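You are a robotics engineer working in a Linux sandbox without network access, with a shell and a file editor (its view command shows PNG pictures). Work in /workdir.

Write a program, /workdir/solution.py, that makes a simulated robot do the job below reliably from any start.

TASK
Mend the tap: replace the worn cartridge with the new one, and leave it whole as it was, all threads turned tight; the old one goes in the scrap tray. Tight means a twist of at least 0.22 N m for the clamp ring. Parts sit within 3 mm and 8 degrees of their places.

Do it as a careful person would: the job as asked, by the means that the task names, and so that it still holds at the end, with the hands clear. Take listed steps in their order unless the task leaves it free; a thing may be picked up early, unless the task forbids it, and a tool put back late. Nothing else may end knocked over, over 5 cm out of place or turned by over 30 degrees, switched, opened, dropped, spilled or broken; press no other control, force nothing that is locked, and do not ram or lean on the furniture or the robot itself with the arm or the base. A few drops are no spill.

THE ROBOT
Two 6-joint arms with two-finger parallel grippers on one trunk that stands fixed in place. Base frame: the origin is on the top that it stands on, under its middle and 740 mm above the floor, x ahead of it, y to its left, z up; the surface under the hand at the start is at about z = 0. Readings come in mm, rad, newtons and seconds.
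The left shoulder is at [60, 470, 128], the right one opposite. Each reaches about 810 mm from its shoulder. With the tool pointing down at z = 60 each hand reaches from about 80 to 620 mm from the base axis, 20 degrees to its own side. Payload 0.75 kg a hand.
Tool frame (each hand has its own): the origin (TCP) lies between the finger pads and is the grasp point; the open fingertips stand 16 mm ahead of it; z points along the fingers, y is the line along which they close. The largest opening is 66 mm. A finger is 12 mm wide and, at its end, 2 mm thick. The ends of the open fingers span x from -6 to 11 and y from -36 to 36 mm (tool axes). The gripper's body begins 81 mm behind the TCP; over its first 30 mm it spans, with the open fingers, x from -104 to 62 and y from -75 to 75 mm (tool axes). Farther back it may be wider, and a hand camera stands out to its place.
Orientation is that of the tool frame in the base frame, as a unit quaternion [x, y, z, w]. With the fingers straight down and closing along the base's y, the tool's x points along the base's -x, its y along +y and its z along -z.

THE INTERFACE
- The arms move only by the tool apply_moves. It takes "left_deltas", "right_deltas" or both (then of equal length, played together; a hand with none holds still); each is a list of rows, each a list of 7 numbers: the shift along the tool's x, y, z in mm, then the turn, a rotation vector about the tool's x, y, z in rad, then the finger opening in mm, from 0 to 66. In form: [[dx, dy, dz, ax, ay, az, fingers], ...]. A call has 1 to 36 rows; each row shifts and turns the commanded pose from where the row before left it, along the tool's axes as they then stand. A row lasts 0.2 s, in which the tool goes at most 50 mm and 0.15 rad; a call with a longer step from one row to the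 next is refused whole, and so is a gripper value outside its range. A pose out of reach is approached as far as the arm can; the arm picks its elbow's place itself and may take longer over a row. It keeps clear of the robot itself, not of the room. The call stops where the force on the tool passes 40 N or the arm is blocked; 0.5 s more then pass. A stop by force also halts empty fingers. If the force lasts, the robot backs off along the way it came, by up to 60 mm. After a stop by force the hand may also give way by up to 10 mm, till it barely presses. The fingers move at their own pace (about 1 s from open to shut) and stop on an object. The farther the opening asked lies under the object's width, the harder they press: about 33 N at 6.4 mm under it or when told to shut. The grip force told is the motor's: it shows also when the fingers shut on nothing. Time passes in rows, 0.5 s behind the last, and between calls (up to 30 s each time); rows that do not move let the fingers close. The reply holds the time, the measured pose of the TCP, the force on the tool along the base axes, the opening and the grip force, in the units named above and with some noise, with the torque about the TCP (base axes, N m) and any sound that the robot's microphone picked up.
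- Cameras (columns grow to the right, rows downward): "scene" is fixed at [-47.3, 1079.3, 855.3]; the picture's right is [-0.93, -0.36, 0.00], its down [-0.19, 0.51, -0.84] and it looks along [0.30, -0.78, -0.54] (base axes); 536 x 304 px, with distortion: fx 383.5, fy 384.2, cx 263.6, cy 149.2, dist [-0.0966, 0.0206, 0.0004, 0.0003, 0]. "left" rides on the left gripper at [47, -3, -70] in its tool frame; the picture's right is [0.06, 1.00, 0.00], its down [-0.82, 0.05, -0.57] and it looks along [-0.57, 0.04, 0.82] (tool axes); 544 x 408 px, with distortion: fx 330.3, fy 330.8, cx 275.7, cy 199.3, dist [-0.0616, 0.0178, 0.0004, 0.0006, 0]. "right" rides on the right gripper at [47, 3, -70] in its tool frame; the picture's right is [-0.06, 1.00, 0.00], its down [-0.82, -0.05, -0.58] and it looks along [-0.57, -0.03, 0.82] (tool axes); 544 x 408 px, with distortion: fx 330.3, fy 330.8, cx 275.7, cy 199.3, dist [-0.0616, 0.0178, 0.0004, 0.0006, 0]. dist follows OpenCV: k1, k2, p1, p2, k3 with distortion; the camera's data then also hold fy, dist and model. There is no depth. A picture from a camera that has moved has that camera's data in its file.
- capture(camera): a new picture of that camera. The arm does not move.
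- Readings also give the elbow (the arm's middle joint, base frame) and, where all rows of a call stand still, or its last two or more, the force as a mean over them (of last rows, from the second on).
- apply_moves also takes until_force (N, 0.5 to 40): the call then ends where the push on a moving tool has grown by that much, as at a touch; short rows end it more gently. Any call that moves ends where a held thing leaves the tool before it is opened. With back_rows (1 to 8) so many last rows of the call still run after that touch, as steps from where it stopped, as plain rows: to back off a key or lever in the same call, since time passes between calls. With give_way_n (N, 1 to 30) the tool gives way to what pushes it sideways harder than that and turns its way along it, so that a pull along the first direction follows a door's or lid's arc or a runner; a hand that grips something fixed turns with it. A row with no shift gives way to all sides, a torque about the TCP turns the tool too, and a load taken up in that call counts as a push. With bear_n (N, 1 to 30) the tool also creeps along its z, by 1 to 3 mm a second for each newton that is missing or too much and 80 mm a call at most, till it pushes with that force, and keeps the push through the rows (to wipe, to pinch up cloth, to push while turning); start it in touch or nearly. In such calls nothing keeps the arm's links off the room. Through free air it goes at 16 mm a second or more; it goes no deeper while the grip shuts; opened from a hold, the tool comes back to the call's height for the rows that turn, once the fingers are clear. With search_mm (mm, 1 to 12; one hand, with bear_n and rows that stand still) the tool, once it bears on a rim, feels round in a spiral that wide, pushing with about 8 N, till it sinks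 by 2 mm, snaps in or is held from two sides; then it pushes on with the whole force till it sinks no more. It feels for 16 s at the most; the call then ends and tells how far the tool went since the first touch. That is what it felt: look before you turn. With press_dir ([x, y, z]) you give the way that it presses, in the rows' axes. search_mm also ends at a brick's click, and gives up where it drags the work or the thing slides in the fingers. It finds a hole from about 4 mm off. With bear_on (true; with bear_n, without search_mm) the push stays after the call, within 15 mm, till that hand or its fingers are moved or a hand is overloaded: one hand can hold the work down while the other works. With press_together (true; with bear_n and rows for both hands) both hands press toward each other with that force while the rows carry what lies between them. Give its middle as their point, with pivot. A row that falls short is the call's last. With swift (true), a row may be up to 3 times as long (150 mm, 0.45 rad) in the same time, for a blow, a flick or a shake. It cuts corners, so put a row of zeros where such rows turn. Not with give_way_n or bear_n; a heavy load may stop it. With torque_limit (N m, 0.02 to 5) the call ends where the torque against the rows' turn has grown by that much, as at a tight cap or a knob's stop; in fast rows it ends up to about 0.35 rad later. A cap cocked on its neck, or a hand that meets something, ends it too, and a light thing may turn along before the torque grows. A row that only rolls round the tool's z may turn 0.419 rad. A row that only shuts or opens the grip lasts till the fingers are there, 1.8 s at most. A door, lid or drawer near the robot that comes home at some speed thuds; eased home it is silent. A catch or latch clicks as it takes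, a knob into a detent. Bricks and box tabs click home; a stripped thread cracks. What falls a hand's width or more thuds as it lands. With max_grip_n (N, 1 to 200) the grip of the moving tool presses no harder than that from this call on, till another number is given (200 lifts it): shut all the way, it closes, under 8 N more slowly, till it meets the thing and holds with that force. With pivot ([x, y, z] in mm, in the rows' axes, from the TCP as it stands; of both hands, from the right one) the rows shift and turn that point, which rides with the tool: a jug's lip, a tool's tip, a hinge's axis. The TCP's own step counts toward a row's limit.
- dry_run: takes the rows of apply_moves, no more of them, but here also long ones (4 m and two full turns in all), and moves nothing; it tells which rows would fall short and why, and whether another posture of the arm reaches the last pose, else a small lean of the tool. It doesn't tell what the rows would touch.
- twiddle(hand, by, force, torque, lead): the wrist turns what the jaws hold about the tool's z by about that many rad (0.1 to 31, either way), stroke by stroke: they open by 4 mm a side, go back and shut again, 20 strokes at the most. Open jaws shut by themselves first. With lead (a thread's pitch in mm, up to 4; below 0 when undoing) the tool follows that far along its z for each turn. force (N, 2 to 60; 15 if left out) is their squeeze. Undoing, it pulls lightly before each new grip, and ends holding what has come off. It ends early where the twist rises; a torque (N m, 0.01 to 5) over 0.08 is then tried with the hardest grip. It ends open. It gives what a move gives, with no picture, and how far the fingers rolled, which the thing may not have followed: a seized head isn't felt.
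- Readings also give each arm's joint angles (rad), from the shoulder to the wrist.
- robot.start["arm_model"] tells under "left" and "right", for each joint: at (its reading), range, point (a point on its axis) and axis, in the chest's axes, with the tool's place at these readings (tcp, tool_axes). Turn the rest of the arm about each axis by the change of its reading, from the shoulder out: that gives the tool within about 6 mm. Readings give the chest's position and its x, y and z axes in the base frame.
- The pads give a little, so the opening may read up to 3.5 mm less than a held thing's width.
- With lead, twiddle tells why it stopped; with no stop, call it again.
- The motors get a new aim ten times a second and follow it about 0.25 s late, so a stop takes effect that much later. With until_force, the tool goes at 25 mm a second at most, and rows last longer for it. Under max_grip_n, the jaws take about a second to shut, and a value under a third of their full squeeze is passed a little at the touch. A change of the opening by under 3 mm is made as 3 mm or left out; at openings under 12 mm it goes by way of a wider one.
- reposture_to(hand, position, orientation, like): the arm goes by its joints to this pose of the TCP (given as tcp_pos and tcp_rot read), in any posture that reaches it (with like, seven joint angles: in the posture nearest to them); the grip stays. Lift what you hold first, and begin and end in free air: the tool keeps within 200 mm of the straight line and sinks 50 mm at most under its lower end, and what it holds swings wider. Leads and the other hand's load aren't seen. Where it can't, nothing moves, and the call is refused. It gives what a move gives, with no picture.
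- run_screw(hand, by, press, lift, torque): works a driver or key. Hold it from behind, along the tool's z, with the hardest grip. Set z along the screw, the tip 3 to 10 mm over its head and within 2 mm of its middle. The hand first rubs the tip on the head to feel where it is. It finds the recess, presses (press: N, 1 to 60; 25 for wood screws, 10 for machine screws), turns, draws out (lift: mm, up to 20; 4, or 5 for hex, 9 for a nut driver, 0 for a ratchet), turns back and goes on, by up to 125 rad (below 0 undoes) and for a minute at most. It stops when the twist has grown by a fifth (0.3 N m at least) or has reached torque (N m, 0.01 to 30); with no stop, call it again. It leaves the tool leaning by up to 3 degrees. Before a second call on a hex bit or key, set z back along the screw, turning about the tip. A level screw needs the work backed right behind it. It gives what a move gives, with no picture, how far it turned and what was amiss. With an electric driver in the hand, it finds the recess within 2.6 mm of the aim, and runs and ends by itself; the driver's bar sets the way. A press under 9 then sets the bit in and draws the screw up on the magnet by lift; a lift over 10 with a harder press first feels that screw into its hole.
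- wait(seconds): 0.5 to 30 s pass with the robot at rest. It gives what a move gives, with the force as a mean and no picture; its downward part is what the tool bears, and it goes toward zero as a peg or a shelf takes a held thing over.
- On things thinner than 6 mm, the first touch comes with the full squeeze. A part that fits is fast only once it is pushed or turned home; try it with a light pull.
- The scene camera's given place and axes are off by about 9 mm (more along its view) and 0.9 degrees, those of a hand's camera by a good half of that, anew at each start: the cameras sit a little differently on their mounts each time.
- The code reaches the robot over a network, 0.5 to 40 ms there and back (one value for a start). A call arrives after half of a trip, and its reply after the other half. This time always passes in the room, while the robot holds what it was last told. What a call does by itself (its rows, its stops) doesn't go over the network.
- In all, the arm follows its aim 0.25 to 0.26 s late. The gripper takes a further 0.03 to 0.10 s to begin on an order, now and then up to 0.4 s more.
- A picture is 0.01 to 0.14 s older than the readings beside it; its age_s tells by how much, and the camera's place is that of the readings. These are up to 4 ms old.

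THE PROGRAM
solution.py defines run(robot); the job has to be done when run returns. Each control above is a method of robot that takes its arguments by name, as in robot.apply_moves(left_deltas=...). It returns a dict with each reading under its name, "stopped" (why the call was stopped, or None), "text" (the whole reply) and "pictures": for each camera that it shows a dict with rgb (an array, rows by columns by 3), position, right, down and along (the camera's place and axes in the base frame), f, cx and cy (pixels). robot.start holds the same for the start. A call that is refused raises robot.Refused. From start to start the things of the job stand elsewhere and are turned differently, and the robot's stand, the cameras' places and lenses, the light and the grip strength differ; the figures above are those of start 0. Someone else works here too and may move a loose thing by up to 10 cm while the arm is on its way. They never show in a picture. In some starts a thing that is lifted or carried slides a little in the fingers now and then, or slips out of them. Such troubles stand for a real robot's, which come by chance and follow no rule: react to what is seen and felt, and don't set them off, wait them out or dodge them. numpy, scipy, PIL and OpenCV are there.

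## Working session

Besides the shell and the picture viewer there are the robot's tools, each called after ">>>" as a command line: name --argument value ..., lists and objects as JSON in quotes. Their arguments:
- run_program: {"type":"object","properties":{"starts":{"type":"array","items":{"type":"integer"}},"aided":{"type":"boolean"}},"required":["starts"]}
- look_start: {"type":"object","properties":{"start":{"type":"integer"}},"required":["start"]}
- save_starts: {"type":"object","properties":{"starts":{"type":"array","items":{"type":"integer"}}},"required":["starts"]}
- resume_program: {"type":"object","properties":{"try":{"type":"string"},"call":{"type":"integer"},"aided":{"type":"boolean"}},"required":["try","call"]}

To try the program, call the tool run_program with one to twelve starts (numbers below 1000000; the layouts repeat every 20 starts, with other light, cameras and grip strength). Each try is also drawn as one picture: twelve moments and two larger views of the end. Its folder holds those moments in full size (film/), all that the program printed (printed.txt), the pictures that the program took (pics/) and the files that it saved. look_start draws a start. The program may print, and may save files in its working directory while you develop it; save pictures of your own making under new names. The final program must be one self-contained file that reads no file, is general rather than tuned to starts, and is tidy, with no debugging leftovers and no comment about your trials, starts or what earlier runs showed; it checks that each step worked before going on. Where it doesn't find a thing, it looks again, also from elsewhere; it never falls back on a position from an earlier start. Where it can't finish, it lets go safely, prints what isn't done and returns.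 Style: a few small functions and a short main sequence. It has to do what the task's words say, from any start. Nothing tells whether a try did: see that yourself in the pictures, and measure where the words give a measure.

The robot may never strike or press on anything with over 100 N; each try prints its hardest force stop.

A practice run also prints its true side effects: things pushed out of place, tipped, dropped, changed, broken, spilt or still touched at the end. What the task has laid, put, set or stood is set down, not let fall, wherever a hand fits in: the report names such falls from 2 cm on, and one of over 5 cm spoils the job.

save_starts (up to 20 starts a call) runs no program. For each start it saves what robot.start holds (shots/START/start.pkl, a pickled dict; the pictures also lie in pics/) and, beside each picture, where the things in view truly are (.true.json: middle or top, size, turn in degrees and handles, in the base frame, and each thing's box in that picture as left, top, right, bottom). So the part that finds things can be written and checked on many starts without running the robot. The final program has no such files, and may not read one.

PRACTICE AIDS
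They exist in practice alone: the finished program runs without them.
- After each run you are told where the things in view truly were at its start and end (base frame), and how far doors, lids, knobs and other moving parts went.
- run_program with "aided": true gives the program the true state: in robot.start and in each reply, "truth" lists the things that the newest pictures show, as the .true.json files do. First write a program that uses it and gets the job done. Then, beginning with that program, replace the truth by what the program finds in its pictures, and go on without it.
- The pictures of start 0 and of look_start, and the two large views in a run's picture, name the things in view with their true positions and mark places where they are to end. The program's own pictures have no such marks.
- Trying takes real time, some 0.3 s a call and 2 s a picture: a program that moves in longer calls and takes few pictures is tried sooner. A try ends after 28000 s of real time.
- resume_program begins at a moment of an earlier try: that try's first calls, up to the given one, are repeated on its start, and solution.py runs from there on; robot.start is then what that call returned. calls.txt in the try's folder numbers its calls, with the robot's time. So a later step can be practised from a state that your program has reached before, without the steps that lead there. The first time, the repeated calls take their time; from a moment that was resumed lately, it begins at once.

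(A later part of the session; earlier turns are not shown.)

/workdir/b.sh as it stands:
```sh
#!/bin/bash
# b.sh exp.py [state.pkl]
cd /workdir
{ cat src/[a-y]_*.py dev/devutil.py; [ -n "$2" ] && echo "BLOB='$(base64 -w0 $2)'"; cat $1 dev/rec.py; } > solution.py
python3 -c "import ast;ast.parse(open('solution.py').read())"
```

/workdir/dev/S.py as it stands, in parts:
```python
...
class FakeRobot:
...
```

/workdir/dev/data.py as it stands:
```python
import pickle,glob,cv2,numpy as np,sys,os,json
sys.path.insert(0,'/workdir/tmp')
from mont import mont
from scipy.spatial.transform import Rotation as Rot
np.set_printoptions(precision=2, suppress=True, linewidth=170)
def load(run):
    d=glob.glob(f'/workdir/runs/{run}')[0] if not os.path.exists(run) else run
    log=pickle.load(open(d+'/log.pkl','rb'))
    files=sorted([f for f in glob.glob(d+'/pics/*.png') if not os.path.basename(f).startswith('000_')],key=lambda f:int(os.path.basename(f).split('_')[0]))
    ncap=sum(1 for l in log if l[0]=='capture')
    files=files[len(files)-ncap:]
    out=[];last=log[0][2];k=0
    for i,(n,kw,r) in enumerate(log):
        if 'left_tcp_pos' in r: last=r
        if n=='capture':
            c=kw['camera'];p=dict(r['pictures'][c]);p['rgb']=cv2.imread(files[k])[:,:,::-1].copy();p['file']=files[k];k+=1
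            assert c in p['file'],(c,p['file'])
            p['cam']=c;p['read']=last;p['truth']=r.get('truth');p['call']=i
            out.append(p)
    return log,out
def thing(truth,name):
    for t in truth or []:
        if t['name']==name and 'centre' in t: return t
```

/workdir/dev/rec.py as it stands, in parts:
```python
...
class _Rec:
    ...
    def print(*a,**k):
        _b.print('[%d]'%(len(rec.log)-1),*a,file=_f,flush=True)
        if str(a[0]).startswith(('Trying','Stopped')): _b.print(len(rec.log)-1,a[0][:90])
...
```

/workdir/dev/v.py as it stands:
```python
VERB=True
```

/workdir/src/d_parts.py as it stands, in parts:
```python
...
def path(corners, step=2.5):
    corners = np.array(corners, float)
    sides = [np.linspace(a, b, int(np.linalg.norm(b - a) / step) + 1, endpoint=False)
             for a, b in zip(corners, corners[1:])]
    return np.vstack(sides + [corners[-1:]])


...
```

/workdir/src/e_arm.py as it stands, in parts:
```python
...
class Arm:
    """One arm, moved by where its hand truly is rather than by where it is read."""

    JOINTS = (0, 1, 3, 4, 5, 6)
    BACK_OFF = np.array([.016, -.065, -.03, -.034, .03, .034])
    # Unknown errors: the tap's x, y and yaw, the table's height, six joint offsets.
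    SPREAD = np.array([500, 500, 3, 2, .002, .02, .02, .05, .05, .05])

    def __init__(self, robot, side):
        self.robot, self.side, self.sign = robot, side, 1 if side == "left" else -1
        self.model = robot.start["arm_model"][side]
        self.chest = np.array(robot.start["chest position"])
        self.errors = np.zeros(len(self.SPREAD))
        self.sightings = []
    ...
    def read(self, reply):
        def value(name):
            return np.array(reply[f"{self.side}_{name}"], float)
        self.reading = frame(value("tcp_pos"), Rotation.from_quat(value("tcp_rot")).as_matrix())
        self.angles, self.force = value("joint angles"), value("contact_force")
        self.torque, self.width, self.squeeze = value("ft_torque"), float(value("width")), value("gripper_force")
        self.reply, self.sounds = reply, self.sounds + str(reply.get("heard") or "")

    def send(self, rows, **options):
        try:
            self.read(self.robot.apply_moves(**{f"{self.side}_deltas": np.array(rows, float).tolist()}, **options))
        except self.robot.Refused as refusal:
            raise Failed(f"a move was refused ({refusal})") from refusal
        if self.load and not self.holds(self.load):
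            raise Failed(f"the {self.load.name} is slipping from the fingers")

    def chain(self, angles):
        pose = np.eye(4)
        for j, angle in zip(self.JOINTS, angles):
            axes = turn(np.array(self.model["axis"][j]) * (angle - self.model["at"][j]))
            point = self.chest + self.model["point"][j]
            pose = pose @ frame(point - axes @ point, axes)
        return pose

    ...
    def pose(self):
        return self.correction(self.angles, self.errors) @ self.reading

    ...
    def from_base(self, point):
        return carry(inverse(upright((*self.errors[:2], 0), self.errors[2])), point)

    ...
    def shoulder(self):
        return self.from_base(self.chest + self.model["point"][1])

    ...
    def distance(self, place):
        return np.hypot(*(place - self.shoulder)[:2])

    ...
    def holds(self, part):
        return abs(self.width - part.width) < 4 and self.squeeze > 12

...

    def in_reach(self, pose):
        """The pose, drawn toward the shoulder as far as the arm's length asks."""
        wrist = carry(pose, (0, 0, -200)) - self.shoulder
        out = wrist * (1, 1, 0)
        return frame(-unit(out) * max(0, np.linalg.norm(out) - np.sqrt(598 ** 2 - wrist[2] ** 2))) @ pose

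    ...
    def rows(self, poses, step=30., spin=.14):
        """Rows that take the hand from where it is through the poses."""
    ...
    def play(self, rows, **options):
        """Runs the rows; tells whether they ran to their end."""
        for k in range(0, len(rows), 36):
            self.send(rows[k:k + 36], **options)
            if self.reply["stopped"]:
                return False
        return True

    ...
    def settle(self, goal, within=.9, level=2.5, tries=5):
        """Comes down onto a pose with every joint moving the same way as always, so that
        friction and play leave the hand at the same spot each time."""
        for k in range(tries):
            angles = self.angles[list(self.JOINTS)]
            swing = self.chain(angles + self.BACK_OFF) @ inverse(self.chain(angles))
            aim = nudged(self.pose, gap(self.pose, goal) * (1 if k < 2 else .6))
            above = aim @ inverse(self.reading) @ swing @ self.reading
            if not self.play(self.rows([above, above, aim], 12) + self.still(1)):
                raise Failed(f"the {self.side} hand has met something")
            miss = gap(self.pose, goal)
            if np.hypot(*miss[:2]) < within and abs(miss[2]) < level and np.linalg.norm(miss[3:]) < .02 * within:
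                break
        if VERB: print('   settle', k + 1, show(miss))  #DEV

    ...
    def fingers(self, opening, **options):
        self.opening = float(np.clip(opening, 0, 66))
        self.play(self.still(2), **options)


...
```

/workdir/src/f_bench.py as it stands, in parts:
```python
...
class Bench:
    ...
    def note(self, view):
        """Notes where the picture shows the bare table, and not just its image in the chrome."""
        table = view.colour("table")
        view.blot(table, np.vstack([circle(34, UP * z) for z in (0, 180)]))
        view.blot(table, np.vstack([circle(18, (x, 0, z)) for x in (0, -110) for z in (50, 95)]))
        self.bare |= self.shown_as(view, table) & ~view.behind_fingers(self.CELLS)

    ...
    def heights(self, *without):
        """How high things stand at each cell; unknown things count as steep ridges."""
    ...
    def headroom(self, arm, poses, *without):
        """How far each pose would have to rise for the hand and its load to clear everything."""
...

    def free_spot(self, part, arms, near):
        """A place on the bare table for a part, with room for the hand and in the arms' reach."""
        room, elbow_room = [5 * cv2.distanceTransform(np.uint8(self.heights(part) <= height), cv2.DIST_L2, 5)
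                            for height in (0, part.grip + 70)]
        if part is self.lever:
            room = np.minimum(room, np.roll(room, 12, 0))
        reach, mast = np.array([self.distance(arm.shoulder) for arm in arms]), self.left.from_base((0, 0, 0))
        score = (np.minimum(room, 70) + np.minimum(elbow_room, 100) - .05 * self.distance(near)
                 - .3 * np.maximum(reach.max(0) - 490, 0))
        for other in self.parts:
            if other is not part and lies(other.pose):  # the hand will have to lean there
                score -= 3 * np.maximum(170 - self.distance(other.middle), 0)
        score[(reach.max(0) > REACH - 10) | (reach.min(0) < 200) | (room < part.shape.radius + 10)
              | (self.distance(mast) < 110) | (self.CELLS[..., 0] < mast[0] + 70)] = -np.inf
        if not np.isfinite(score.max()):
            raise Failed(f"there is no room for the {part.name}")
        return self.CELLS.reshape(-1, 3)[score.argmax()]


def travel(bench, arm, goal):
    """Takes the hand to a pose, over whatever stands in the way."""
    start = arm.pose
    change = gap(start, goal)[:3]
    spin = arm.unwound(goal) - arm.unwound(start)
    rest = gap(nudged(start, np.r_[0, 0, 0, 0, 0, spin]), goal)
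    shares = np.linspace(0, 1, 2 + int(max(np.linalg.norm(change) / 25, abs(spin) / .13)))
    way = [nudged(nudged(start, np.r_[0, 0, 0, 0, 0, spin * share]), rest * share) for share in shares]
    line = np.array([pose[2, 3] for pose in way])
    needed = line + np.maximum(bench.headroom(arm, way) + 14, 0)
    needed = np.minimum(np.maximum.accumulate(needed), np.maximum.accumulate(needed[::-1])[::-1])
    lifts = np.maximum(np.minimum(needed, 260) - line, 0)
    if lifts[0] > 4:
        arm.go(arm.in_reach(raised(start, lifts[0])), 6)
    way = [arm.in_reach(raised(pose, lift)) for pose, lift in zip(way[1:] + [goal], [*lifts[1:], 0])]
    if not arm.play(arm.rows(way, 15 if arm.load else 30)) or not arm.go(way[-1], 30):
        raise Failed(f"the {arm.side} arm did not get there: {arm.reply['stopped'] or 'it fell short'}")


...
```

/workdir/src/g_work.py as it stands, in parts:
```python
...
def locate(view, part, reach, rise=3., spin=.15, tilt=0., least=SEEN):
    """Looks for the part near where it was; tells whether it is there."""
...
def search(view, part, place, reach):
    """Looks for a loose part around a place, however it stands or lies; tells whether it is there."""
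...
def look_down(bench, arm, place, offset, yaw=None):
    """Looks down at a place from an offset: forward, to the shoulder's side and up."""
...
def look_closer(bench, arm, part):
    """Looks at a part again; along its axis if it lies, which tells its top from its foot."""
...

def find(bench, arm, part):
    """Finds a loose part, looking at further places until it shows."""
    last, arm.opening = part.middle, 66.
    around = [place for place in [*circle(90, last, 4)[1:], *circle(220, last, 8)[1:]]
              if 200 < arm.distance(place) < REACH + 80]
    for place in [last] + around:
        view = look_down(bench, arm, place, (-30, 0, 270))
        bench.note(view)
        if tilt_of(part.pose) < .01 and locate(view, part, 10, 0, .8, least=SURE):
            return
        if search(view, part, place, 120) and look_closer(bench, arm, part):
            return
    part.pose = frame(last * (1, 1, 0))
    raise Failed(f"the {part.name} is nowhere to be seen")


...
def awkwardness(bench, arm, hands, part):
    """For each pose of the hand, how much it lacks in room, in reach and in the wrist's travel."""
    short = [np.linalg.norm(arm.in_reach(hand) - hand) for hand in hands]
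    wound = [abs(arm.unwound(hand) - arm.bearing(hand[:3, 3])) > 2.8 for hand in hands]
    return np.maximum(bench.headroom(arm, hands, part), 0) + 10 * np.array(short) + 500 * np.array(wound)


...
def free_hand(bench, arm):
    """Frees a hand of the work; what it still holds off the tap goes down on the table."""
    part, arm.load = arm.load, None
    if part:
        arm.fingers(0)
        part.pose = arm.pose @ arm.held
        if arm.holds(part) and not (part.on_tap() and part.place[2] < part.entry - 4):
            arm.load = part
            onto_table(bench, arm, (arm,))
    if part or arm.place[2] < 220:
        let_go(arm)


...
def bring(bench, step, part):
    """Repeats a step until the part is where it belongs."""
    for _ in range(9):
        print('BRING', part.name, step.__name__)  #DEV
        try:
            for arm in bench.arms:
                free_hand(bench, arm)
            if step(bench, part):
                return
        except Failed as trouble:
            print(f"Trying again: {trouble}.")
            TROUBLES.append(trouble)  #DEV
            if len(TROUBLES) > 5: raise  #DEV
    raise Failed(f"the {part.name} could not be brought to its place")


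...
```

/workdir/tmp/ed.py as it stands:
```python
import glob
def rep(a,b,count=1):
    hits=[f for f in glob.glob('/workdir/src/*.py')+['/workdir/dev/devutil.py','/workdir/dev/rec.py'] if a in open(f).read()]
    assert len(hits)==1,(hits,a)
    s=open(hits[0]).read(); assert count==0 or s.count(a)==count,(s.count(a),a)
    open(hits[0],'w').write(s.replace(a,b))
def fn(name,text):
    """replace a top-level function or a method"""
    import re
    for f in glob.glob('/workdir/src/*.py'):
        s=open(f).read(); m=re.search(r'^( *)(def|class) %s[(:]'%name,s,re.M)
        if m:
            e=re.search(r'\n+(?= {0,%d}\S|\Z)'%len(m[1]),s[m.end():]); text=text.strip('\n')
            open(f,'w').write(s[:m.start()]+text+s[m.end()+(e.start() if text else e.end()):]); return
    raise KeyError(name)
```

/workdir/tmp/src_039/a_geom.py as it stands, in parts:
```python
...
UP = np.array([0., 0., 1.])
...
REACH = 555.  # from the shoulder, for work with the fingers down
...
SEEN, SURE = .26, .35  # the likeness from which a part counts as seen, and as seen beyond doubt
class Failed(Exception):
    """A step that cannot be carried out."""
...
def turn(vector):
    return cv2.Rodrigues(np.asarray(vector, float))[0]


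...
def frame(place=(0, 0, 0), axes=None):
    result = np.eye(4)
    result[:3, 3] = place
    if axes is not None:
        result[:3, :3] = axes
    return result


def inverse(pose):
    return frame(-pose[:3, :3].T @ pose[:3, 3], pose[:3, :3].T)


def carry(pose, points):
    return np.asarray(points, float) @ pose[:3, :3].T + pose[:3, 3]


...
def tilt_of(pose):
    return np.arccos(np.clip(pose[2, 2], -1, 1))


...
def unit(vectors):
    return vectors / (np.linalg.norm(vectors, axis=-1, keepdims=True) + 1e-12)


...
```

View /workdir/tmp/a.png

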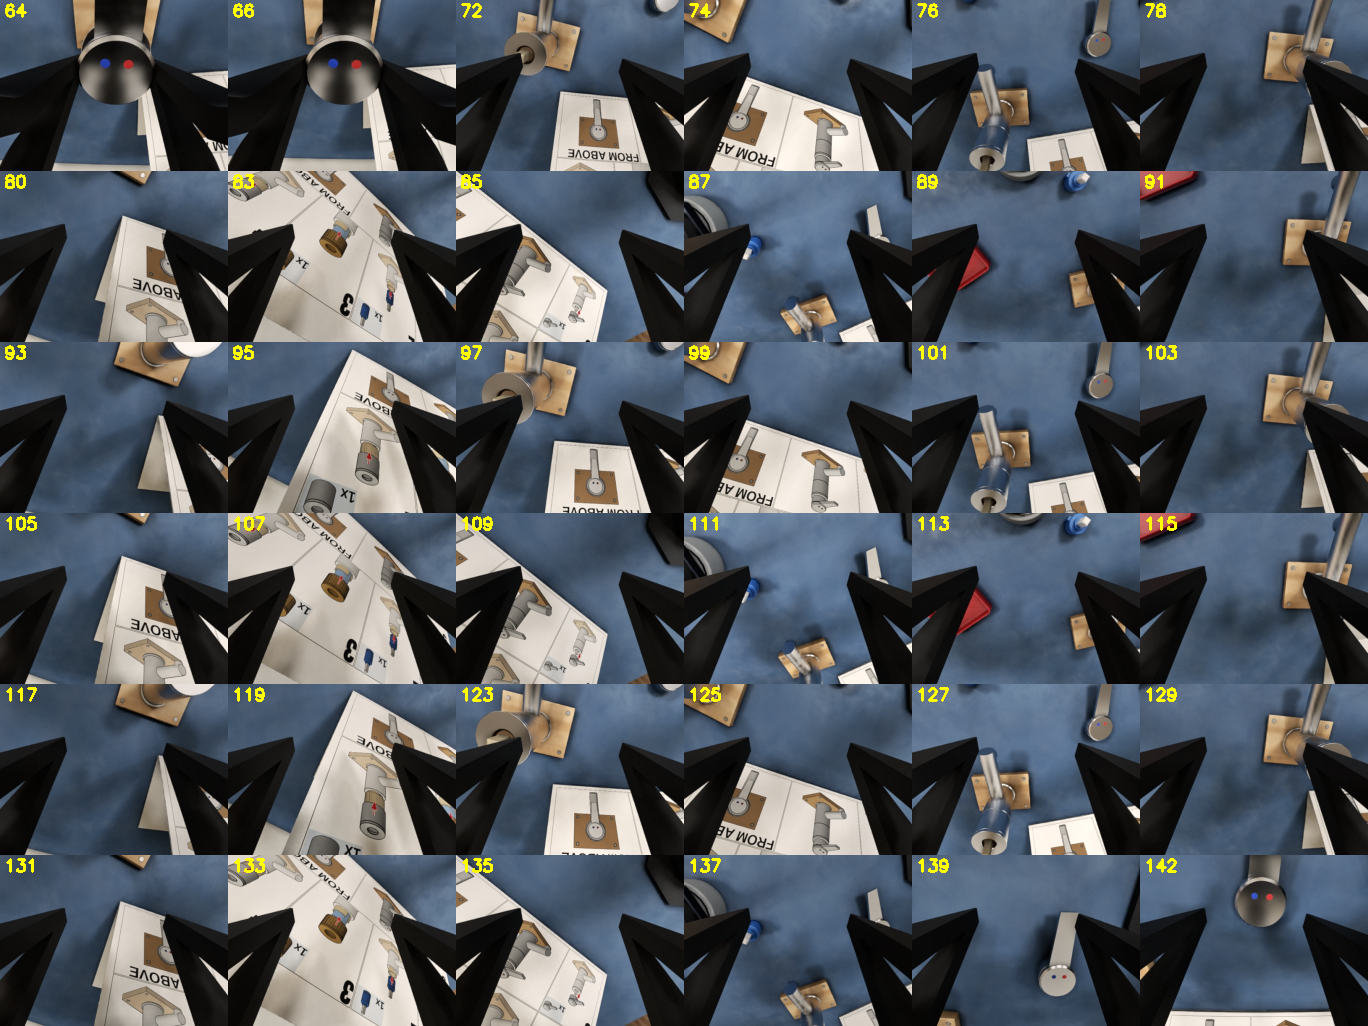

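View /workdir/runs/042_start2011/film.png

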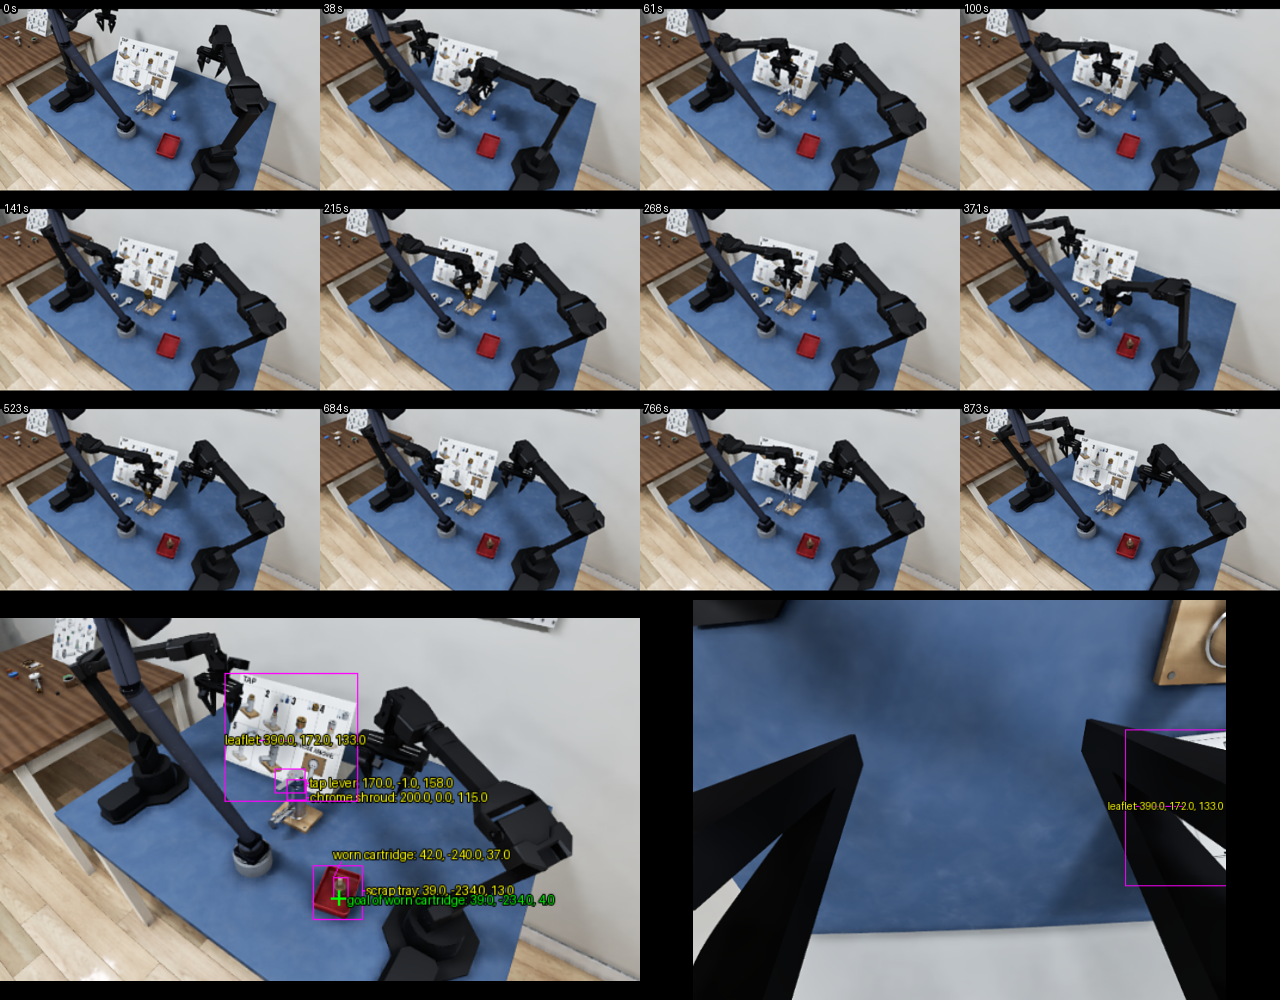

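```bash
cd /workdir/tmp && cat > e45.py <<'EOF'
from ed import *
fn('send','''
    def order(self, control, **arguments):
        try:
            self.read(control(**arguments))
        except self.robot.Refused as refusal:
            raise Failed(f"a move was refused ({refusal})") from refusal
        if self.load and not self.holds(self.load):
            raise Failed(f"the {self.load.name} is slipping from the fingers")
''')
rep('''            self.send(rows[k:k + 36], **options)
''','''            options[f"{self.side}_deltas"] = np.array(rows[k:k + 36], float).tolist()
            self.order(self.robot.apply_moves, **options)
''')
fn('in_reach','''
    def wrist(self, pose):
        """Where the wrist is at a pose, counted from the shoulder."""
        return carry(pose, (0, 0, -200)) - self.shoulder

    def in_reach(self, pose):
        """The pose, drawn toward the shoulder as far as the arm's length asks."""
        *out, height = self.wrist(pose)
        return frame(-unit([*out, 0]) * max(0, np.hypot(*out) - np.sqrt(598 ** 2 - height ** 2))) @ pose

    def bend(self, pose):
        """How far the wrist is bent down or sideways at a pose; it locks when it gets straight."""
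        wrist = self.wrist(pose)
        side = unit(np.cross(UP, wrist))
        below = turn(side * (np.pi / 2 + np.arccos(min(np.linalg.norm(wrist) / 605, 1)))) @ unit(wrist)
        return np.hypot(max(below @ pose[:3, 2], 0), side @ pose[:3, 2])

    def unlock(self):
        """Takes a wrist that has got straight or flipped over back to its usual posture."""
        if self.angles[5] < .15 or abs(self.angles[4]) > 2.2:
            self.order(self.robot.reposture_to, hand=self.side, position=self.reading[:2, 3].tolist() + [220],
                       orientation=[0, 1, 0, 0], like=[0, -.3, 0, 1.6, 0, 1.9, 0])
''')
rep('''    return np.maximum(bench.headroom(arm, hands, part), 0) + 10 * np.array(short) + 500 * np.array(wound)
''','''    straight = [max(.45 - arm.bend(hand), 0) for hand in hands]
    return np.dot((1, 10, 500, 400), [np.maximum(bench.headroom(arm, hands, part), 0), short, wound, straight])
''')
rep('''    def free_spot(self''','''    def workspace(self, arm):
        """The cells at which an arm can work with its fingers down."""
        reach, mast = self.distance(arm.shoulder), self.left.from_base((0, 0, 0))
        ahead = (self.distance(mast) > 110) & (self.CELLS[..., 0] > mast[0] + 70)
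        return ahead & (reach > 200) & (reach < REACH - 10)

    def outward(self, arm, place):
        """Places that cover the open table in an arm's reach, from a first one outward."""
        far = left = self.distance(place)
        while np.isfinite(left.min()):
            yield place
            far[self.distance(place) < 105] = np.inf
            left = np.where(self.workspace(arm) & (cv2.dilate(self.heights(), np.ones((15, 15))) < 190), far, np.inf)
            place = self.CELLS.reshape(-1, 3)[left.argmin()]

    def free_spot(self''')
rep('''        reach, mast = np.array([self.distance(arm.shoulder) for arm in arms]), self.left.from_base((0, 0, 0))
''','''        reach = np.max([self.distance(arm.shoulder) for arm in arms], 0)
''')
rep('''np.maximum(reach.max(0) - 490, 0))''','''np.maximum(reach - 490, 0))''')
rep('''        score[(reach.max(0) > REACH - 10) | (reach.min(0) < 200) | (room < part.shape.radius + 10)
              | (self.distance(mast) < 110) | (self.CELLS[..., 0] < mast[0] + 70)] = -np.inf
''','''        score[~np.all([room >= part.shape.radius + 10, *map(self.workspace, arms)], 0)] = -np.inf
''')
rep('''            left = np.where(self.workspace(arm) & (cv2.dilate(self.heights(), np.ones((15, 15))) < 190), far, np.inf)
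            place = self.CELLS.reshape(-1, 3)[left.argmin()]''','''            low = cv2.dilate(self.heights(), np.ones((15, 15))) < 190
            unseen = np.where(self.workspace(arm) & low, far, np.inf)
            place = self.CELLS.reshape(-1, 3)[unseen.argmin()]''')
rep('''        far = left = self.distance(place)
        while np.isfinite(left.min()):''','''        far = unseen = self.distance(place)
        while np.isfinite(unseen.min()):''')
fn('find','''
def find(bench, arm, part):
    """Finds a loose part, looking at further places until it shows."""
    arm.opening = 66.
    for place in bench.outward(arm, part.middle):
        view = look_down(bench, arm, place, (-30, 0, 270))
        bench.note(view)
        if tilt_of(part.pose) < .01 and locate(view, part, 10, 0, .8, least=SURE):
            return
        if search(view, part, place, 120) and look_closer(bench, arm, part):
            return
    part.pose = frame(arm.from_base((250, -200 * arm.sign, 0)))  # where the other arm takes up the search
    raise Failed(f"the {arm.side} hand does not find the {part.name}")
''')
rep('np.minimum(needed, 260)','np.minimum(needed, 295)')
rep('''    part, arm.load = arm.load, None
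    if part:
        arm.fingers(0)''','''    part, arm.load = arm.load, None
    arm.unlock()
    if part:
        arm.fingers(0)''')
EOF
python3 e45.py && cd .. && grep -n "\.send(" src/*.py dev/topple.py; cat > dev/probe.py <<'EOF'
def run(robot):
    a=Arm(robot,'left'); a.opening=0.
    print(a.bend(a.pose),a.angles)
    a.unlock(); print(a.reply['text']); print(a.bend(a.pose),a.angles)
EOF
./b.sh dev/probe.py; python3 - <<'EOF'
import sys;sys.path.insert(0,'/workdir/dev')
from S import *
for run in ('039_start141','036_start132','029_start128'):
  log,_=load(run); s=pickle.load(open('/workdir/shots/1/start.pkl','rb'))
  for side in ('left','right'):
    a=Arm(FakeRobot(s),side); E=[]
    for n,k,r in log:
        if side+'_tcp_pos' in r:
            a.read(r); q=a.angles; E.append((a.bend(a.pose),np.hypot(max(np.sin(q[5])*np.cos(q[4]),0),np.sin(q[5])*np.sin(q[4])),q[4],q[5]))
    E=np.array(E); print(run,side,abs(E[:,0]-E[:,1]).max(),E.min(0),E.max(0))
EOF
```

```text
039_start141 left 0.014560179407829943 [ 0.29  0.28 -0.21  0.29] [1.   1.   1.58 2.03]
039_start141 right 0.015458164563449284 [ 0.9   0.91 -0.04  1.24] [1.  1.  0.2 2. ]
036_start132 left 0.02747070557647635 [ 0.43  0.43 -1.46  0.44] [1.   1.   1.33 1.66]
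036_start132 right 0.0020424083561528805 [ 0.98  0.99 -0.01  1.71] [0.99 0.99 0.18 1.74]
029_start128 left 0.018894832821571672 [ 0.25  0.25 -0.91  0.26] [1.   1.   1.76 2.  ]
029_start128 right 0.0015802788327005102 [0.98 0.99 0.02 1.67] [0.99 1.   0.19 1.74]
```

>>> resume_program --try "042_start12421" --call 384 --aided true

```text
start 12421: the program crashed; ended at 578 s after 1 calls; force stops 0; side effects: monobloc nut is still touched; picture: runs/044_start12421/film.png
truly, at the start (base frame, mm): new cartridge middle [292.0, -30.0, 33.0], turned 141.0 degrees; tap lever middle [270.0, 100.0, 157.0], turned -90.0 degrees; chrome shroud middle [300.0, 100.0, 115.0], turned -90.0 degrees; scrap tray top [145.0, -19.0, 4.0], turned -69.0 degrees; leaflet middle [630.0, 228.0, 133.0], turned -93.0 degrees
truly, at the end (base frame, mm): new cartridge middle [299.0, 100.0, 125.0], turned -89.0 degrees; tap lever middle [126.0, 203.0, 18.0], turned -89.0 degrees; clamp ring middle [317.0, 244.0, 31.0], turned -133.0 degrees; chrome shroud middle [162.0, 293.0, 23.0], turned -60.0 degrees; worn cartridge middle [145.0, -18.0, 37.0], turned -120.0 degrees; scrap tray top [145.0, -19.0, 4.0], turned -69.0 degrees; leaflet middle [630.0, 228.0, 133.0], turned -93.0 degrees; scrap tray middle [145.0, -19.0, 13.0], turned -69.0 degrees
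Traceback (most recent call last):
  File "solution.py", line 559, in order
    self.read(control(**arguments))
              ~~~~~~~^^^^^^^^^^^^^
  File "solution.py", line 1571, in f
    r=getattr(s._r,name)(**kw); s.log.append((name,kw,s._slim(r))); CALLS[0]=len(s.log)-1
Refused: it found no way there; nothing moved

The above exception was the direct cause of the following exception:

Traceback (most recent call last):
  File "solution.py", line 1589, in run
    try: _run(rec)
         ~~~~^^^^^
  File "solution.py", line 1560, in run
    a.unlock(); print(a.reply['text']); print(a.bend(a.pose),a.angles)
    ~~~~~~~~^^
  File "solution.py", line 633, in unlock
    self.order(self.robot.reposture_to, hand=self.side, position=self.reading[:2, 3].tolist() + [220],
    ~~~~~~~~~~^^^^^^^^^^^^^^^^^^^^^^^^^^^^^^^^^^^^^^^^^^^^^^^^^^^^^^^^^^^^^^^^^^^^^^^^^^^^^^^^^^^^^^^^
  File "solution.py", line 561, in order
    raise Failed(f"a move was refused ({refusal})") from refusal
<run_path>.Failed: a move was refused (it found no way there; nothing moved)
```

```bash
cd /workdir && grep -v '^right\|^chest' runs/044*/dev.txt
```

```text
[0] 0.02291904302610732 [ 0.72 -0.12  0.    2.6   2.37  0.01 -2.4 ]
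```

```bash
cd /workdir/tmp && cat > e46.py <<'EOF'
from ed import *
fn('unlock','''
    def swing(self, change):
        """The step, in the tool's axes, that a change of the joint angles makes."""
        angles = self.angles[list(self.JOINTS)]
        return inverse(self.reading) @ self.chain(angles + change) @ inverse(self.chain(angles)) @ self.reading

    def unlock(self):
        """Lifts a wrist that has got straight or flipped over, and takes it back to its usual posture."""
        if self.angles[5] < .15 or abs(self.angles[4]) > 2.2:
            self.play(self.rows([self.pose @ self.swing(k * self.LIFT / 12) for k in range(1, 13)]))
            self.order(self.robot.reposture_to, hand=self.side, position=self.reading[:2, 3].tolist() + [220],
                       orientation=[0, 1, 0, 0], like=[0, -.3, 0, 1.6, 0, 1.9, 0])
''')
rep('''    # Unknown errors:''','''    LIFT = np.array([0, -.35, -.25, 0, 0, 0])
    # Unknown errors:''')
rep('''            angles = self.angles[list(self.JOINTS)]
            swing = self.chain(angles + self.BACK_OFF) @ inverse(self.chain(angles))
''','')
rep('''above = aim @ inverse(self.reading) @ swing @ self.reading''','''above = aim @ self.swing(self.BACK_OFF)''')
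EOF
python3 e46.py && cd .. && cat > dev/probe.py <<'EOF'
def run(robot):
    a=Arm(robot,'left'); a.opening=0.
    print(a.bend(a.pose),a.angles)
    try: a.unlock()
    except Failed as e: print(e)
    for n,k,r in robot.log[1:]: print(r['text'])
    print(a.bend(a.pose),a.angles)
EOF
./b.sh dev/probe.py
```

```text
(no output)
```

>>> resume_program --try "042_start12421" --call 384 --aided true

```text
start 12421: the program ran to its end; ended at 581 s after 2 calls; force stops 0; side effects: monobloc nut is still touched; picture: runs/045_start12421/film.png
truly, at the start (base frame, mm): new cartridge middle [292.0, -30.0, 33.0], turned 141.0 degrees; tap lever middle [270.0, 100.0, 157.0], turned -90.0 degrees; chrome shroud middle [300.0, 100.0, 115.0], turned -90.0 degrees; scrap tray top [145.0, -19.0, 4.0], turned -69.0 degrees; leaflet middle [630.0, 228.0, 133.0], turned -93.0 degrees
truly, at the end (base frame, mm): new cartridge middle [299.0, 100.0, 125.0], turned -89.0 degrees; tap lever middle [126.0, 203.0, 18.0], turned -89.0 degrees; clamp ring middle [364.0, 201.0, 262.0], turned -126.0 degrees; chrome shroud middle [162.0, 293.0, 23.0], turned -60.0 degrees; worn cartridge middle [145.0, -18.0, 37.0], turned -120.0 degrees; scrap tray top [145.0, -19.0, 4.0], turned -69.0 degrees; leaflet middle [630.0, 228.0, 133.0], turned -93.0 degrees; scrap tray middle [145.0, -19.0, 13.0], turned -69.0 degrees
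```

```bash
cd /workdir && grep -v '^right\|^chest' runs/045*/dev.txt
```

```text
[0] 0.02291904302610732 [ 0.72 -0.12  0.    2.6   2.37  0.01 -2.4 ]
[1] a move was refused (it found no way there; nothing moved)
[1] time_s: 580.5
left_tcp_pos: [353.4, 209.3, 265.7]
left_tcp_rot: [0.302, 0.751, -0.202, 0.552]
left_contact_force: [1.2, 0.7, -2.1]
left_ft_torque: [0.11, 0.12, 0.23]
left_width: 43.3
left_gripper_force: 33.5
left_joint angles: [0.719, -0.468, 0.0, 2.361, 2.112, 0.016, -2.149]
left_elbow: [-2.1, 524.0, 423.1]
left joints allow a turn about the tool's z of: [2.094, -6.109]
[1] 0.017054041356421298 [ 0.72 -0.47  0.    2.36  2.11  0.02 -2.15]
```

```bash
cd /workdir/tmp && cat > e47.py <<'EOF'
from ed import *
fn('unlock','''
    def unlock(self):
        """Lifts a wrist that has got straight or flipped over, and bends it back down."""
        roll, bend = self.angles[4:6]
        if bend < .15 or abs(roll) > 2.2:
            lift, fold = np.array([0, -.3, -.25, 0, 0, 0]), np.array([0, -.1, -.1, -roll, 1.4 - bend, roll])
            changes = [*np.linspace(0, lift, 12), *np.linspace(lift, lift + fold, 24)]
            self.play(self.rows([self.pose @ self.swing(change) for change in changes], 45))
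''')
rep('''    LIFT = np.array([0, -.35, -.25, 0, 0, 0])
''','')
fn('order','''
    def send(self, rows, **options):
        options[f"{self.side}_deltas"] = np.array(rows, float).tolist()
        try:
            self.read(self.robot.apply_moves(**options))
        except self.robot.Refused as refusal:
            raise Failed(f"a move was refused ({refusal})") from refusal
        if self.load and not self.holds(self.load):
            raise Failed(f"the {self.load.name} is slipping from the fingers")
''')
rep('''            options[f"{self.side}_deltas"] = np.array(rows[k:k + 36], float).tolist()
            self.order(self.robot.apply_moves, **options)
''','''            self.send(rows[k:k + 36], **options)
''')
EOF
python3 e47.py && cd .. && ./b.sh dev/probe.py
```

```text
(no output)
```

>>> resume_program --try "042_start12421" --call 384 --aided true

```text
start 12421: the program ran to its end; ended at 586 s after 2 calls; force stops 0; side effects: monobloc nut is still touched; picture: runs/046_start12421/film.png
truly, at the start (base frame, mm): new cartridge middle [292.0, -30.0, 33.0], turned 141.0 degrees; tap lever middle [270.0, 100.0, 157.0], turned -90.0 degrees; chrome shroud middle [300.0, 100.0, 115.0], turned -90.0 degrees; scrap tray top [145.0, -19.0, 4.0], turned -69.0 degrees; leaflet middle [630.0, 228.0, 133.0], turned -93.0 degrees
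truly, at the end (base frame, mm): new cartridge middle [299.0, 100.0, 125.0], turned -89.0 degrees; tap lever middle [126.0, 203.0, 18.0], turned -89.0 degrees; clamp ring middle [206.0, 342.0, 160.0], turned -141.0 degrees; chrome shroud middle [162.0, 293.0, 23.0], turned -60.0 degrees; worn cartridge middle [145.0, -18.0, 37.0], turned -120.0 degrees; scrap tray top [145.0, -19.0, 4.0], turned -69.0 degrees; scrap tray middle [145.0, -19.0, 13.0], turned -69.0 degrees; leaflet middle [630.0, 228.0, 133.0], turned -93.0 degrees
```

```bash
cd /workdir && grep -v '^right\|^chest' runs/046*/dev.txt
```

```text
[0] 0.02291904302610732 [ 0.72 -0.12  0.    2.6   2.37  0.01 -2.4 ]
[2] time_s: 585.3
left_tcp_pos: [206.8, 326.2, 169.0]
left_tcp_rot: [0.392, 0.919, -0.033, 0.015]
left_contact_force: [1.2, -1.7, -6.3]
left_ft_torque: [-0.23, -0.14, 0.0]
left_width: 43.1
left_gripper_force: 33.3
left_joint angles: [0.723, -0.531, 0.0, 2.264, 0.056, 1.36, -0.096]
left_elbow: [-15.1, 536.0, 417.1]
left joints allow a turn about the tool's z of: [2.967, -3.142]
[2] time_s: 586.0
left_tcp_pos: [209.0, 337.1, 169.9]
left_tcp_rot: [0.372, 0.928, -0.006, 0.009]
left_contact_force: [0.0, 0.1, -7.4]
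left_ft_torque: [-0.25, -0.15, 0.01]
left_width: 43.1
left_gripper_force: 32.6
left_joint angles: [0.723, -0.531, 0.0, 2.26, 0.005, 1.393, -0.042]
left_elbow: [-15.0, 537.0, 416.9]
left joints allow a turn about the tool's z of: [2.967, -2.967]
[2] 0.9870745236487363 [ 0.72 -0.53  0.    2.26  0.01  1.39 -0.04]
```

```bash
cd /workdir && sed -i 's/if len(TROUBLES) > 5: raise  #DEV/if len(TROUBLES) > 9: raise  #DEV/' src/g_work.py && ./b.sh dev/v.py
```

```text
(no output)
```

>>> run_program --starts '[12421,3052,2011,151,152,153,154,155,156,157,158,159]' --aided true

```text
start 12421: the program ran to its end; ended at 686 s after 406 calls; force stops 0; side effects: none; picture: runs/047_start12421/film.png
truly, at the start (base frame, mm): new cartridge middle [292.0, -30.0, 33.0], turned 141.0 degrees; tap lever middle [270.0, 100.0, 157.0], turned -90.0 degrees; chrome shroud middle [300.0, 100.0, 115.0], turned -90.0 degrees; scrap tray top [145.0, -19.0, 4.0], turned -69.0 degrees; leaflet middle [630.0, 228.0, 133.0], turned -93.0 degrees
truly, at the end (base frame, mm): tap lever middle [270.0, 100.0, 157.0], turned -90.0 degrees; chrome shroud middle [300.0, 100.0, 115.0], turned -92.0 degrees; worn cartridge middle [144.0, -18.0, 37.0], turned -121.0 degrees; scrap tray top [145.0, -19.0, 4.0], turned -69.0 degrees; scrap tray middle [145.0, -19.0, 13.0], turned -69.0 degrees

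start 3052: the program ran to its end; ended at 1130 s after 599 calls; force stops 2, the hardest at 52 N; side effects: none; picture: runs/047_start3052/film.png
truly, at the start (base frame, mm): new cartridge middle [72.0, 73.0, 33.0], turned -47.0 degrees; tap lever middle [270.0, 100.0, 157.0], turned -90.0 degrees; chrome shroud middle [300.0, 100.0, 115.0], turned -90.0 degrees; scrap tray top [166.0, -186.0, 4.0], turned -70.0 degrees; leaflet middle [466.0, 373.0, 133.0], turned -82.0 degrees; scrap tray middle [166.0, -186.0, 13.0], turned -70.0 degrees
truly, at the end (base frame, mm): tap lever middle [270.0, 100.0, 157.0], turned -89.0 degrees; chrome shroud middle [300.0, 100.0, 115.0], turned -90.0 degrees; worn cartridge middle [166.0, -187.0, 37.0], turned -93.0 degrees; scrap tray top [166.0, -186.0, 4.0], turned -70.0 degrees; scrap tray middle [166.0, -186.0, 13.0], turned -70.0 degrees; leaflet middle [466.0, 373.0, 133.0], turned -82.0 degrees
151 Trying again: the ring is slipping from the fingers.
172 Trying again: the fingers do not close on the ring.
349 Trying again: the ring is slipping from the fingers.
383 Trying again: the shroud stood too close to the ring.
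405 Trying again: the left hand has met something.

start 2011: the program ran to its end; ended at 817 s after 492 calls; force stops 0; side effects: none; picture: runs/047_start2011/film.png
truly, at the start (base frame, mm): new cartridge middle [207.0, -163.0, 33.0], turned 180.0 degrees; tap lever middle [170.0, 0.0, 157.0], turned -90.0 degrees; chrome shroud middle [200.0, 0.0, 115.0], turned -90.0 degrees; scrap tray top [39.0, -234.0, 4.0], turned 12.0 degrees; leaflet middle [390.0, 172.0, 133.0], turned -86.0 degrees; scrap tray middle [39.0, -234.0, 13.0], turned 12.0 degrees
truly, at the end (base frame, mm): tap lever middle [170.0, 0.0, 158.0], turned -90.0 degrees; chrome shroud middle [200.0, 0.0, 115.0], turned -90.0 degrees; worn cartridge middle [41.0, -238.0, 37.0], turned -63.0 degrees; scrap tray top [39.0, -234.0, 4.0], turned 12.0 degrees; leaflet middle [390.0, 172.0, 133.0], turned -86.0 degrees; scrap tray middle [39.0, -234.0, 13.0], turned 12.0 degrees

start 151: the program ran to its end; ended at 787 s after 480 calls; force stops 0; side effects: none; picture: runs/047_start151/film.png
truly, at the start (base frame, mm): new cartridge middle [207.0, -163.0, 33.0], turned 180.0 degrees; tap lever middle [170.0, 0.0, 157.0], turned -90.0 degrees; chrome shroud middle [200.0, 0.0, 115.0], turned -90.0 degrees; scrap tray top [39.0, -234.0, 4.0], turned 12.0 degrees; leaflet middle [391.0, 172.0, 133.0], turned -86.0 degrees
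truly, at the end (base frame, mm): tap lever middle [170.0, 0.0, 157.0], turned -91.0 degrees; chrome shroud middle [200.0, 0.0, 115.0], turned -90.0 degrees; worn cartridge middle [43.0, -237.0, 37.0], turned -59.0 degrees; scrap tray top [39.0, -234.0, 4.0], turned 12.0 degrees; leaflet middle [391.0, 172.0, 133.0], turned -86.0 degrees; scrap tray middle [39.0, -234.0, 13.0], turned 12.0 degrees

start 152: the program ran to its end; ended at 755 s after 428 calls; force stops 0; side effects: none; picture: runs/047_start152/film.png
truly, at the start (base frame, mm): new cartridge middle [72.0, 73.0, 33.0], turned -47.0 degrees; tap lever middle [270.0, 100.0, 157.0], turned -90.0 degrees; chrome shroud middle [300.0, 100.0, 115.0], turned -90.0 degrees; scrap tray top [166.0, -187.0, 4.0], turned -70.0 degrees; leaflet middle [466.0, 373.0, 133.0], turned -82.0 degrees; scrap tray middle [166.0, -187.0, 13.0], turned -70.0 degrees
truly, at the end (base frame, mm): tap lever middle [270.0, 100.0, 158.0], turned -90.0 degrees; chrome shroud middle [300.0, 100.0, 115.0], turned -91.0 degrees; worn cartridge middle [168.0, -191.0, 37.0], turned -90.0 degrees; scrap tray top [166.0, -187.0, 4.0], turned -70.0 degrees; scrap tray middle [166.0, -187.0, 13.0], turned -70.0 degrees; leaflet middle [466.0, 373.0, 133.0], turned -82.0 degrees

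start 153: the program ran to its end; ended at 694 s after 418 calls; force stops 0; side effects: none; picture: runs/047_start153/film.png
truly, at the start (base frame, mm): new cartridge middle [275.0, 117.0, 33.0], turned 7.0 degrees; tap lever middle [270.0, 0.0, 157.0], turned -90.0 degrees; chrome shroud middle [300.0, 0.0, 115.0], turned -90.0 degrees; scrap tray top [193.0, -197.0, 4.0], turned -51.0 degrees; scrap tray middle [193.0, -197.0, 13.0], turned -51.0 degrees; leaflet middle [547.0, 147.0, 133.0], turned -97.0 degrees
truly, at the end (base frame, mm): tap lever middle [270.0, 0.0, 157.0], turned -91.0 degrees; chrome shroud middle [300.0, 0.0, 115.0], turned -14.0 degrees; worn cartridge middle [189.0, -200.0, 37.0], turned -89.0 degrees; scrap tray top [193.0, -197.0, 4.0], turned -51.0 degrees; scrap tray middle [193.0, -197.0, 13.0], turned -51.0 degrees; leaflet middle [547.0, 147.0, 133.0], turned -97.0 degrees
326 Trying again: the shroud is no longer where it was.

start 154: the program ran to its end; ended at 767 s after 449 calls; force stops 0; side effects: none; picture: runs/047_start154/film.png
truly, at the start (base frame, mm): new cartridge middle [137.0, -153.0, 33.0], turned 92.0 degrees; tap lever middle [220.0, 100.0, 157.0], turned -90.0 degrees; chrome shroud middle [250.0, 100.0, 115.0], turned -90.0 degrees; scrap tray top [272.0, -130.0, 4.0], turned -54.0 degrees; scrap tray middle [272.0, -130.0, 13.0], turned -54.0 degrees; leaflet middle [390.0, 371.0, 133.0], turned -73.0 degrees
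truly, at the end (base frame, mm): tap lever middle [220.0, 101.0, 157.0], turned -92.0 degrees; chrome shroud middle [250.0, 100.0, 115.0], turned -86.0 degrees; worn cartridge middle [270.0, -130.0, 37.0], turned -88.0 degrees; scrap tray top [272.0, -130.0, 4.0], turned -54.0 degrees; leaflet middle [390.0, 371.0, 133.0], turned -73.0 degrees; scrap tray middle [272.0, -130.0, 13.0], turned -54.0 degrees

start 155: the program ran to its end; ended at 722 s after 438 calls; force stops 0; side effects: none; picture: runs/047_start155/film.png
truly, at the start (base frame, mm): new cartridge middle [245.0, -54.0, 33.0], turned -175.0 degrees; tap lever middle [220.0, 100.0, 157.0], turned -90.0 degrees; chrome shroud middle [250.0, 100.0, 115.0], turned -90.0 degrees; scrap tray top [89.0, -135.0, 4.0], turned -100.0 degrees; leaflet middle [448.0, 249.0, 133.0], turned -91.0 degrees; scrap tray middle [89.0, -135.0, 13.0], turned -100.0 degrees
truly, at the end (base frame, mm): tap lever middle [220.0, 100.0, 157.0], turned -89.0 degrees; chrome shroud middle [250.0, 100.0, 115.0], turned -90.0 degrees; worn cartridge middle [90.0, -136.0, 37.0], turned -59.0 degrees; scrap tray top [89.0, -135.0, 4.0], turned -100.0 degrees; leaflet middle [448.0, 249.0, 133.0], turned -91.0 degrees; scrap tray middle [89.0, -135.0, 13.0], turned -100.0 degrees

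start 156: the program ran to its end; ended at 786 s after 456 calls; force stops 0; side effects: none; picture: runs/047_start156/film.png
truly, at the start (base frame, mm): new cartridge middle [153.0, -130.0, 33.0], turned -9.0 degrees; tap lever middle [320.0, 100.0, 157.0], turned -90.0 degrees; chrome shroud middle [350.0, 100.0, 115.0], turned -90.0 degrees; scrap tray top [297.0, -129.0, 4.0], turned -146.0 degrees; scrap tray middle [297.0, -129.0, 13.0], turned -146.0 degrees; leaflet middle [527.0, 296.0, 133.0], turned -93.0 degrees
truly, at the end (base frame, mm): tap lever middle [320.0, 100.0, 157.0], turned -89.0 degrees; chrome shroud middle [350.0, 100.0, 115.0], turned -91.0 degrees; worn cartridge middle [298.0, -129.0, 37.0], turned -92.0 degrees; scrap tray top [297.0, -129.0, 4.0], turned -146.0 degrees; scrap tray middle [297.0, -129.0, 13.0], turned -146.0 degrees; leaflet middle [527.0, 296.0, 133.0], turned -93.0 degrees

start 157: the program ran to its end; ended at 706 s after 429 calls; force stops 0; side effects: none; picture: runs/047_start157/film.png
truly, at the start (base frame, mm): new cartridge middle [140.0, -182.0, 33.0], turned -96.0 degrees; tap lever middle [220.0, 50.0, 157.0], turned -90.0 degrees; chrome shroud middle [250.0, 50.0, 115.0], turned -90.0 degrees; scrap tray top [292.0, -161.0, 4.0], turned -64.0 degrees; scrap tray middle [292.0, -161.0, 13.0], turned -64.0 degrees; leaflet middle [528.0, 250.0, 133.0], turned -105.0 degrees
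truly, at the end (base frame, mm): tap lever middle [220.0, 49.0, 157.0], turned -89.0 degrees; chrome shroud middle [250.0, 50.0, 115.0], turned -90.0 degrees; worn cartridge middle [288.0, -159.0, 37.0], turned -89.0 degrees; scrap tray top [292.0, -161.0, 4.0], turned -64.0 degrees; scrap tray middle [292.0, -161.0, 13.0], turned -64.0 degrees; leaflet middle [528.0, 250.0, 133.0], turned -105.0 degrees

start 158: the program ran to its end; ended at 697 s after 424 calls; force stops 0; side effects: none; picture: runs/047_start158/film.png
truly, at the start (base frame, mm): new cartridge middle [251.0, -18.0, 33.0], turned -36.0 degrees; tap lever middle [220.0, 100.0, 157.0], turned -90.0 degrees; chrome shroud middle [250.0, 100.0, 115.0], turned -90.0 degrees; scrap tray top [186.0, -130.0, 4.0], turned -59.0 degrees; leaflet middle [470.0, 373.0, 133.0], turned -77.0 degrees; scrap tray middle [186.0, -130.0, 13.0], turned -59.0 degrees
truly, at the end (base frame, mm): tap lever middle [220.0, 100.0, 157.0], turned -90.0 degrees; chrome shroud middle [250.0, 100.0, 115.0], turned -90.0 degrees; worn cartridge middle [186.0, -134.0, 37.0], turned -91.0 degrees; scrap tray top [186.0, -130.0, 4.0], turned -59.0 degrees; scrap tray middle [186.0, -130.0, 13.0], turned -59.0 degrees; leaflet middle [470.0, 373.0, 133.0], turned -77.0 degrees

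start 159: the program ran to its end; ended at 782 s after 445 calls; force stops 0; side effects: none; picture: runs/047_start159/film.png
truly, at the start (base frame, mm): new cartridge middle [293.0, -78.0, 33.0], turned 125.0 degrees; tap lever middle [270.0, 100.0, 157.0], turned -90.0 degrees; chrome shroud middle [300.0, 100.0, 115.0], turned -90.0 degrees; scrap tray top [143.0, -126.0, 4.0], turned -53.0 degrees; scrap tray middle [143.0, -126.0, 13.0], turned -53.0 degrees; leaflet middle [565.0, 325.0, 133.0], turned -86.0 degrees
truly, at the end (base frame, mm): tap lever middle [270.0, 100.0, 157.0], turned -89.0 degrees; chrome shroud middle [300.0, 100.0, 115.0], turned -90.0 degrees; worn cartridge middle [145.0, -133.0, 37.0], turned -90.0 degrees; scrap tray top [143.0, -126.0, 4.0], turned -53.0 degrees; scrap tray middle [143.0, -126.0, 13.0], turned -53.0 degrees; leaflet middle [565.0, 325.0, 133.0], turned -86.0 degrees
296 Trying again: the ring is no longer where it was.
```

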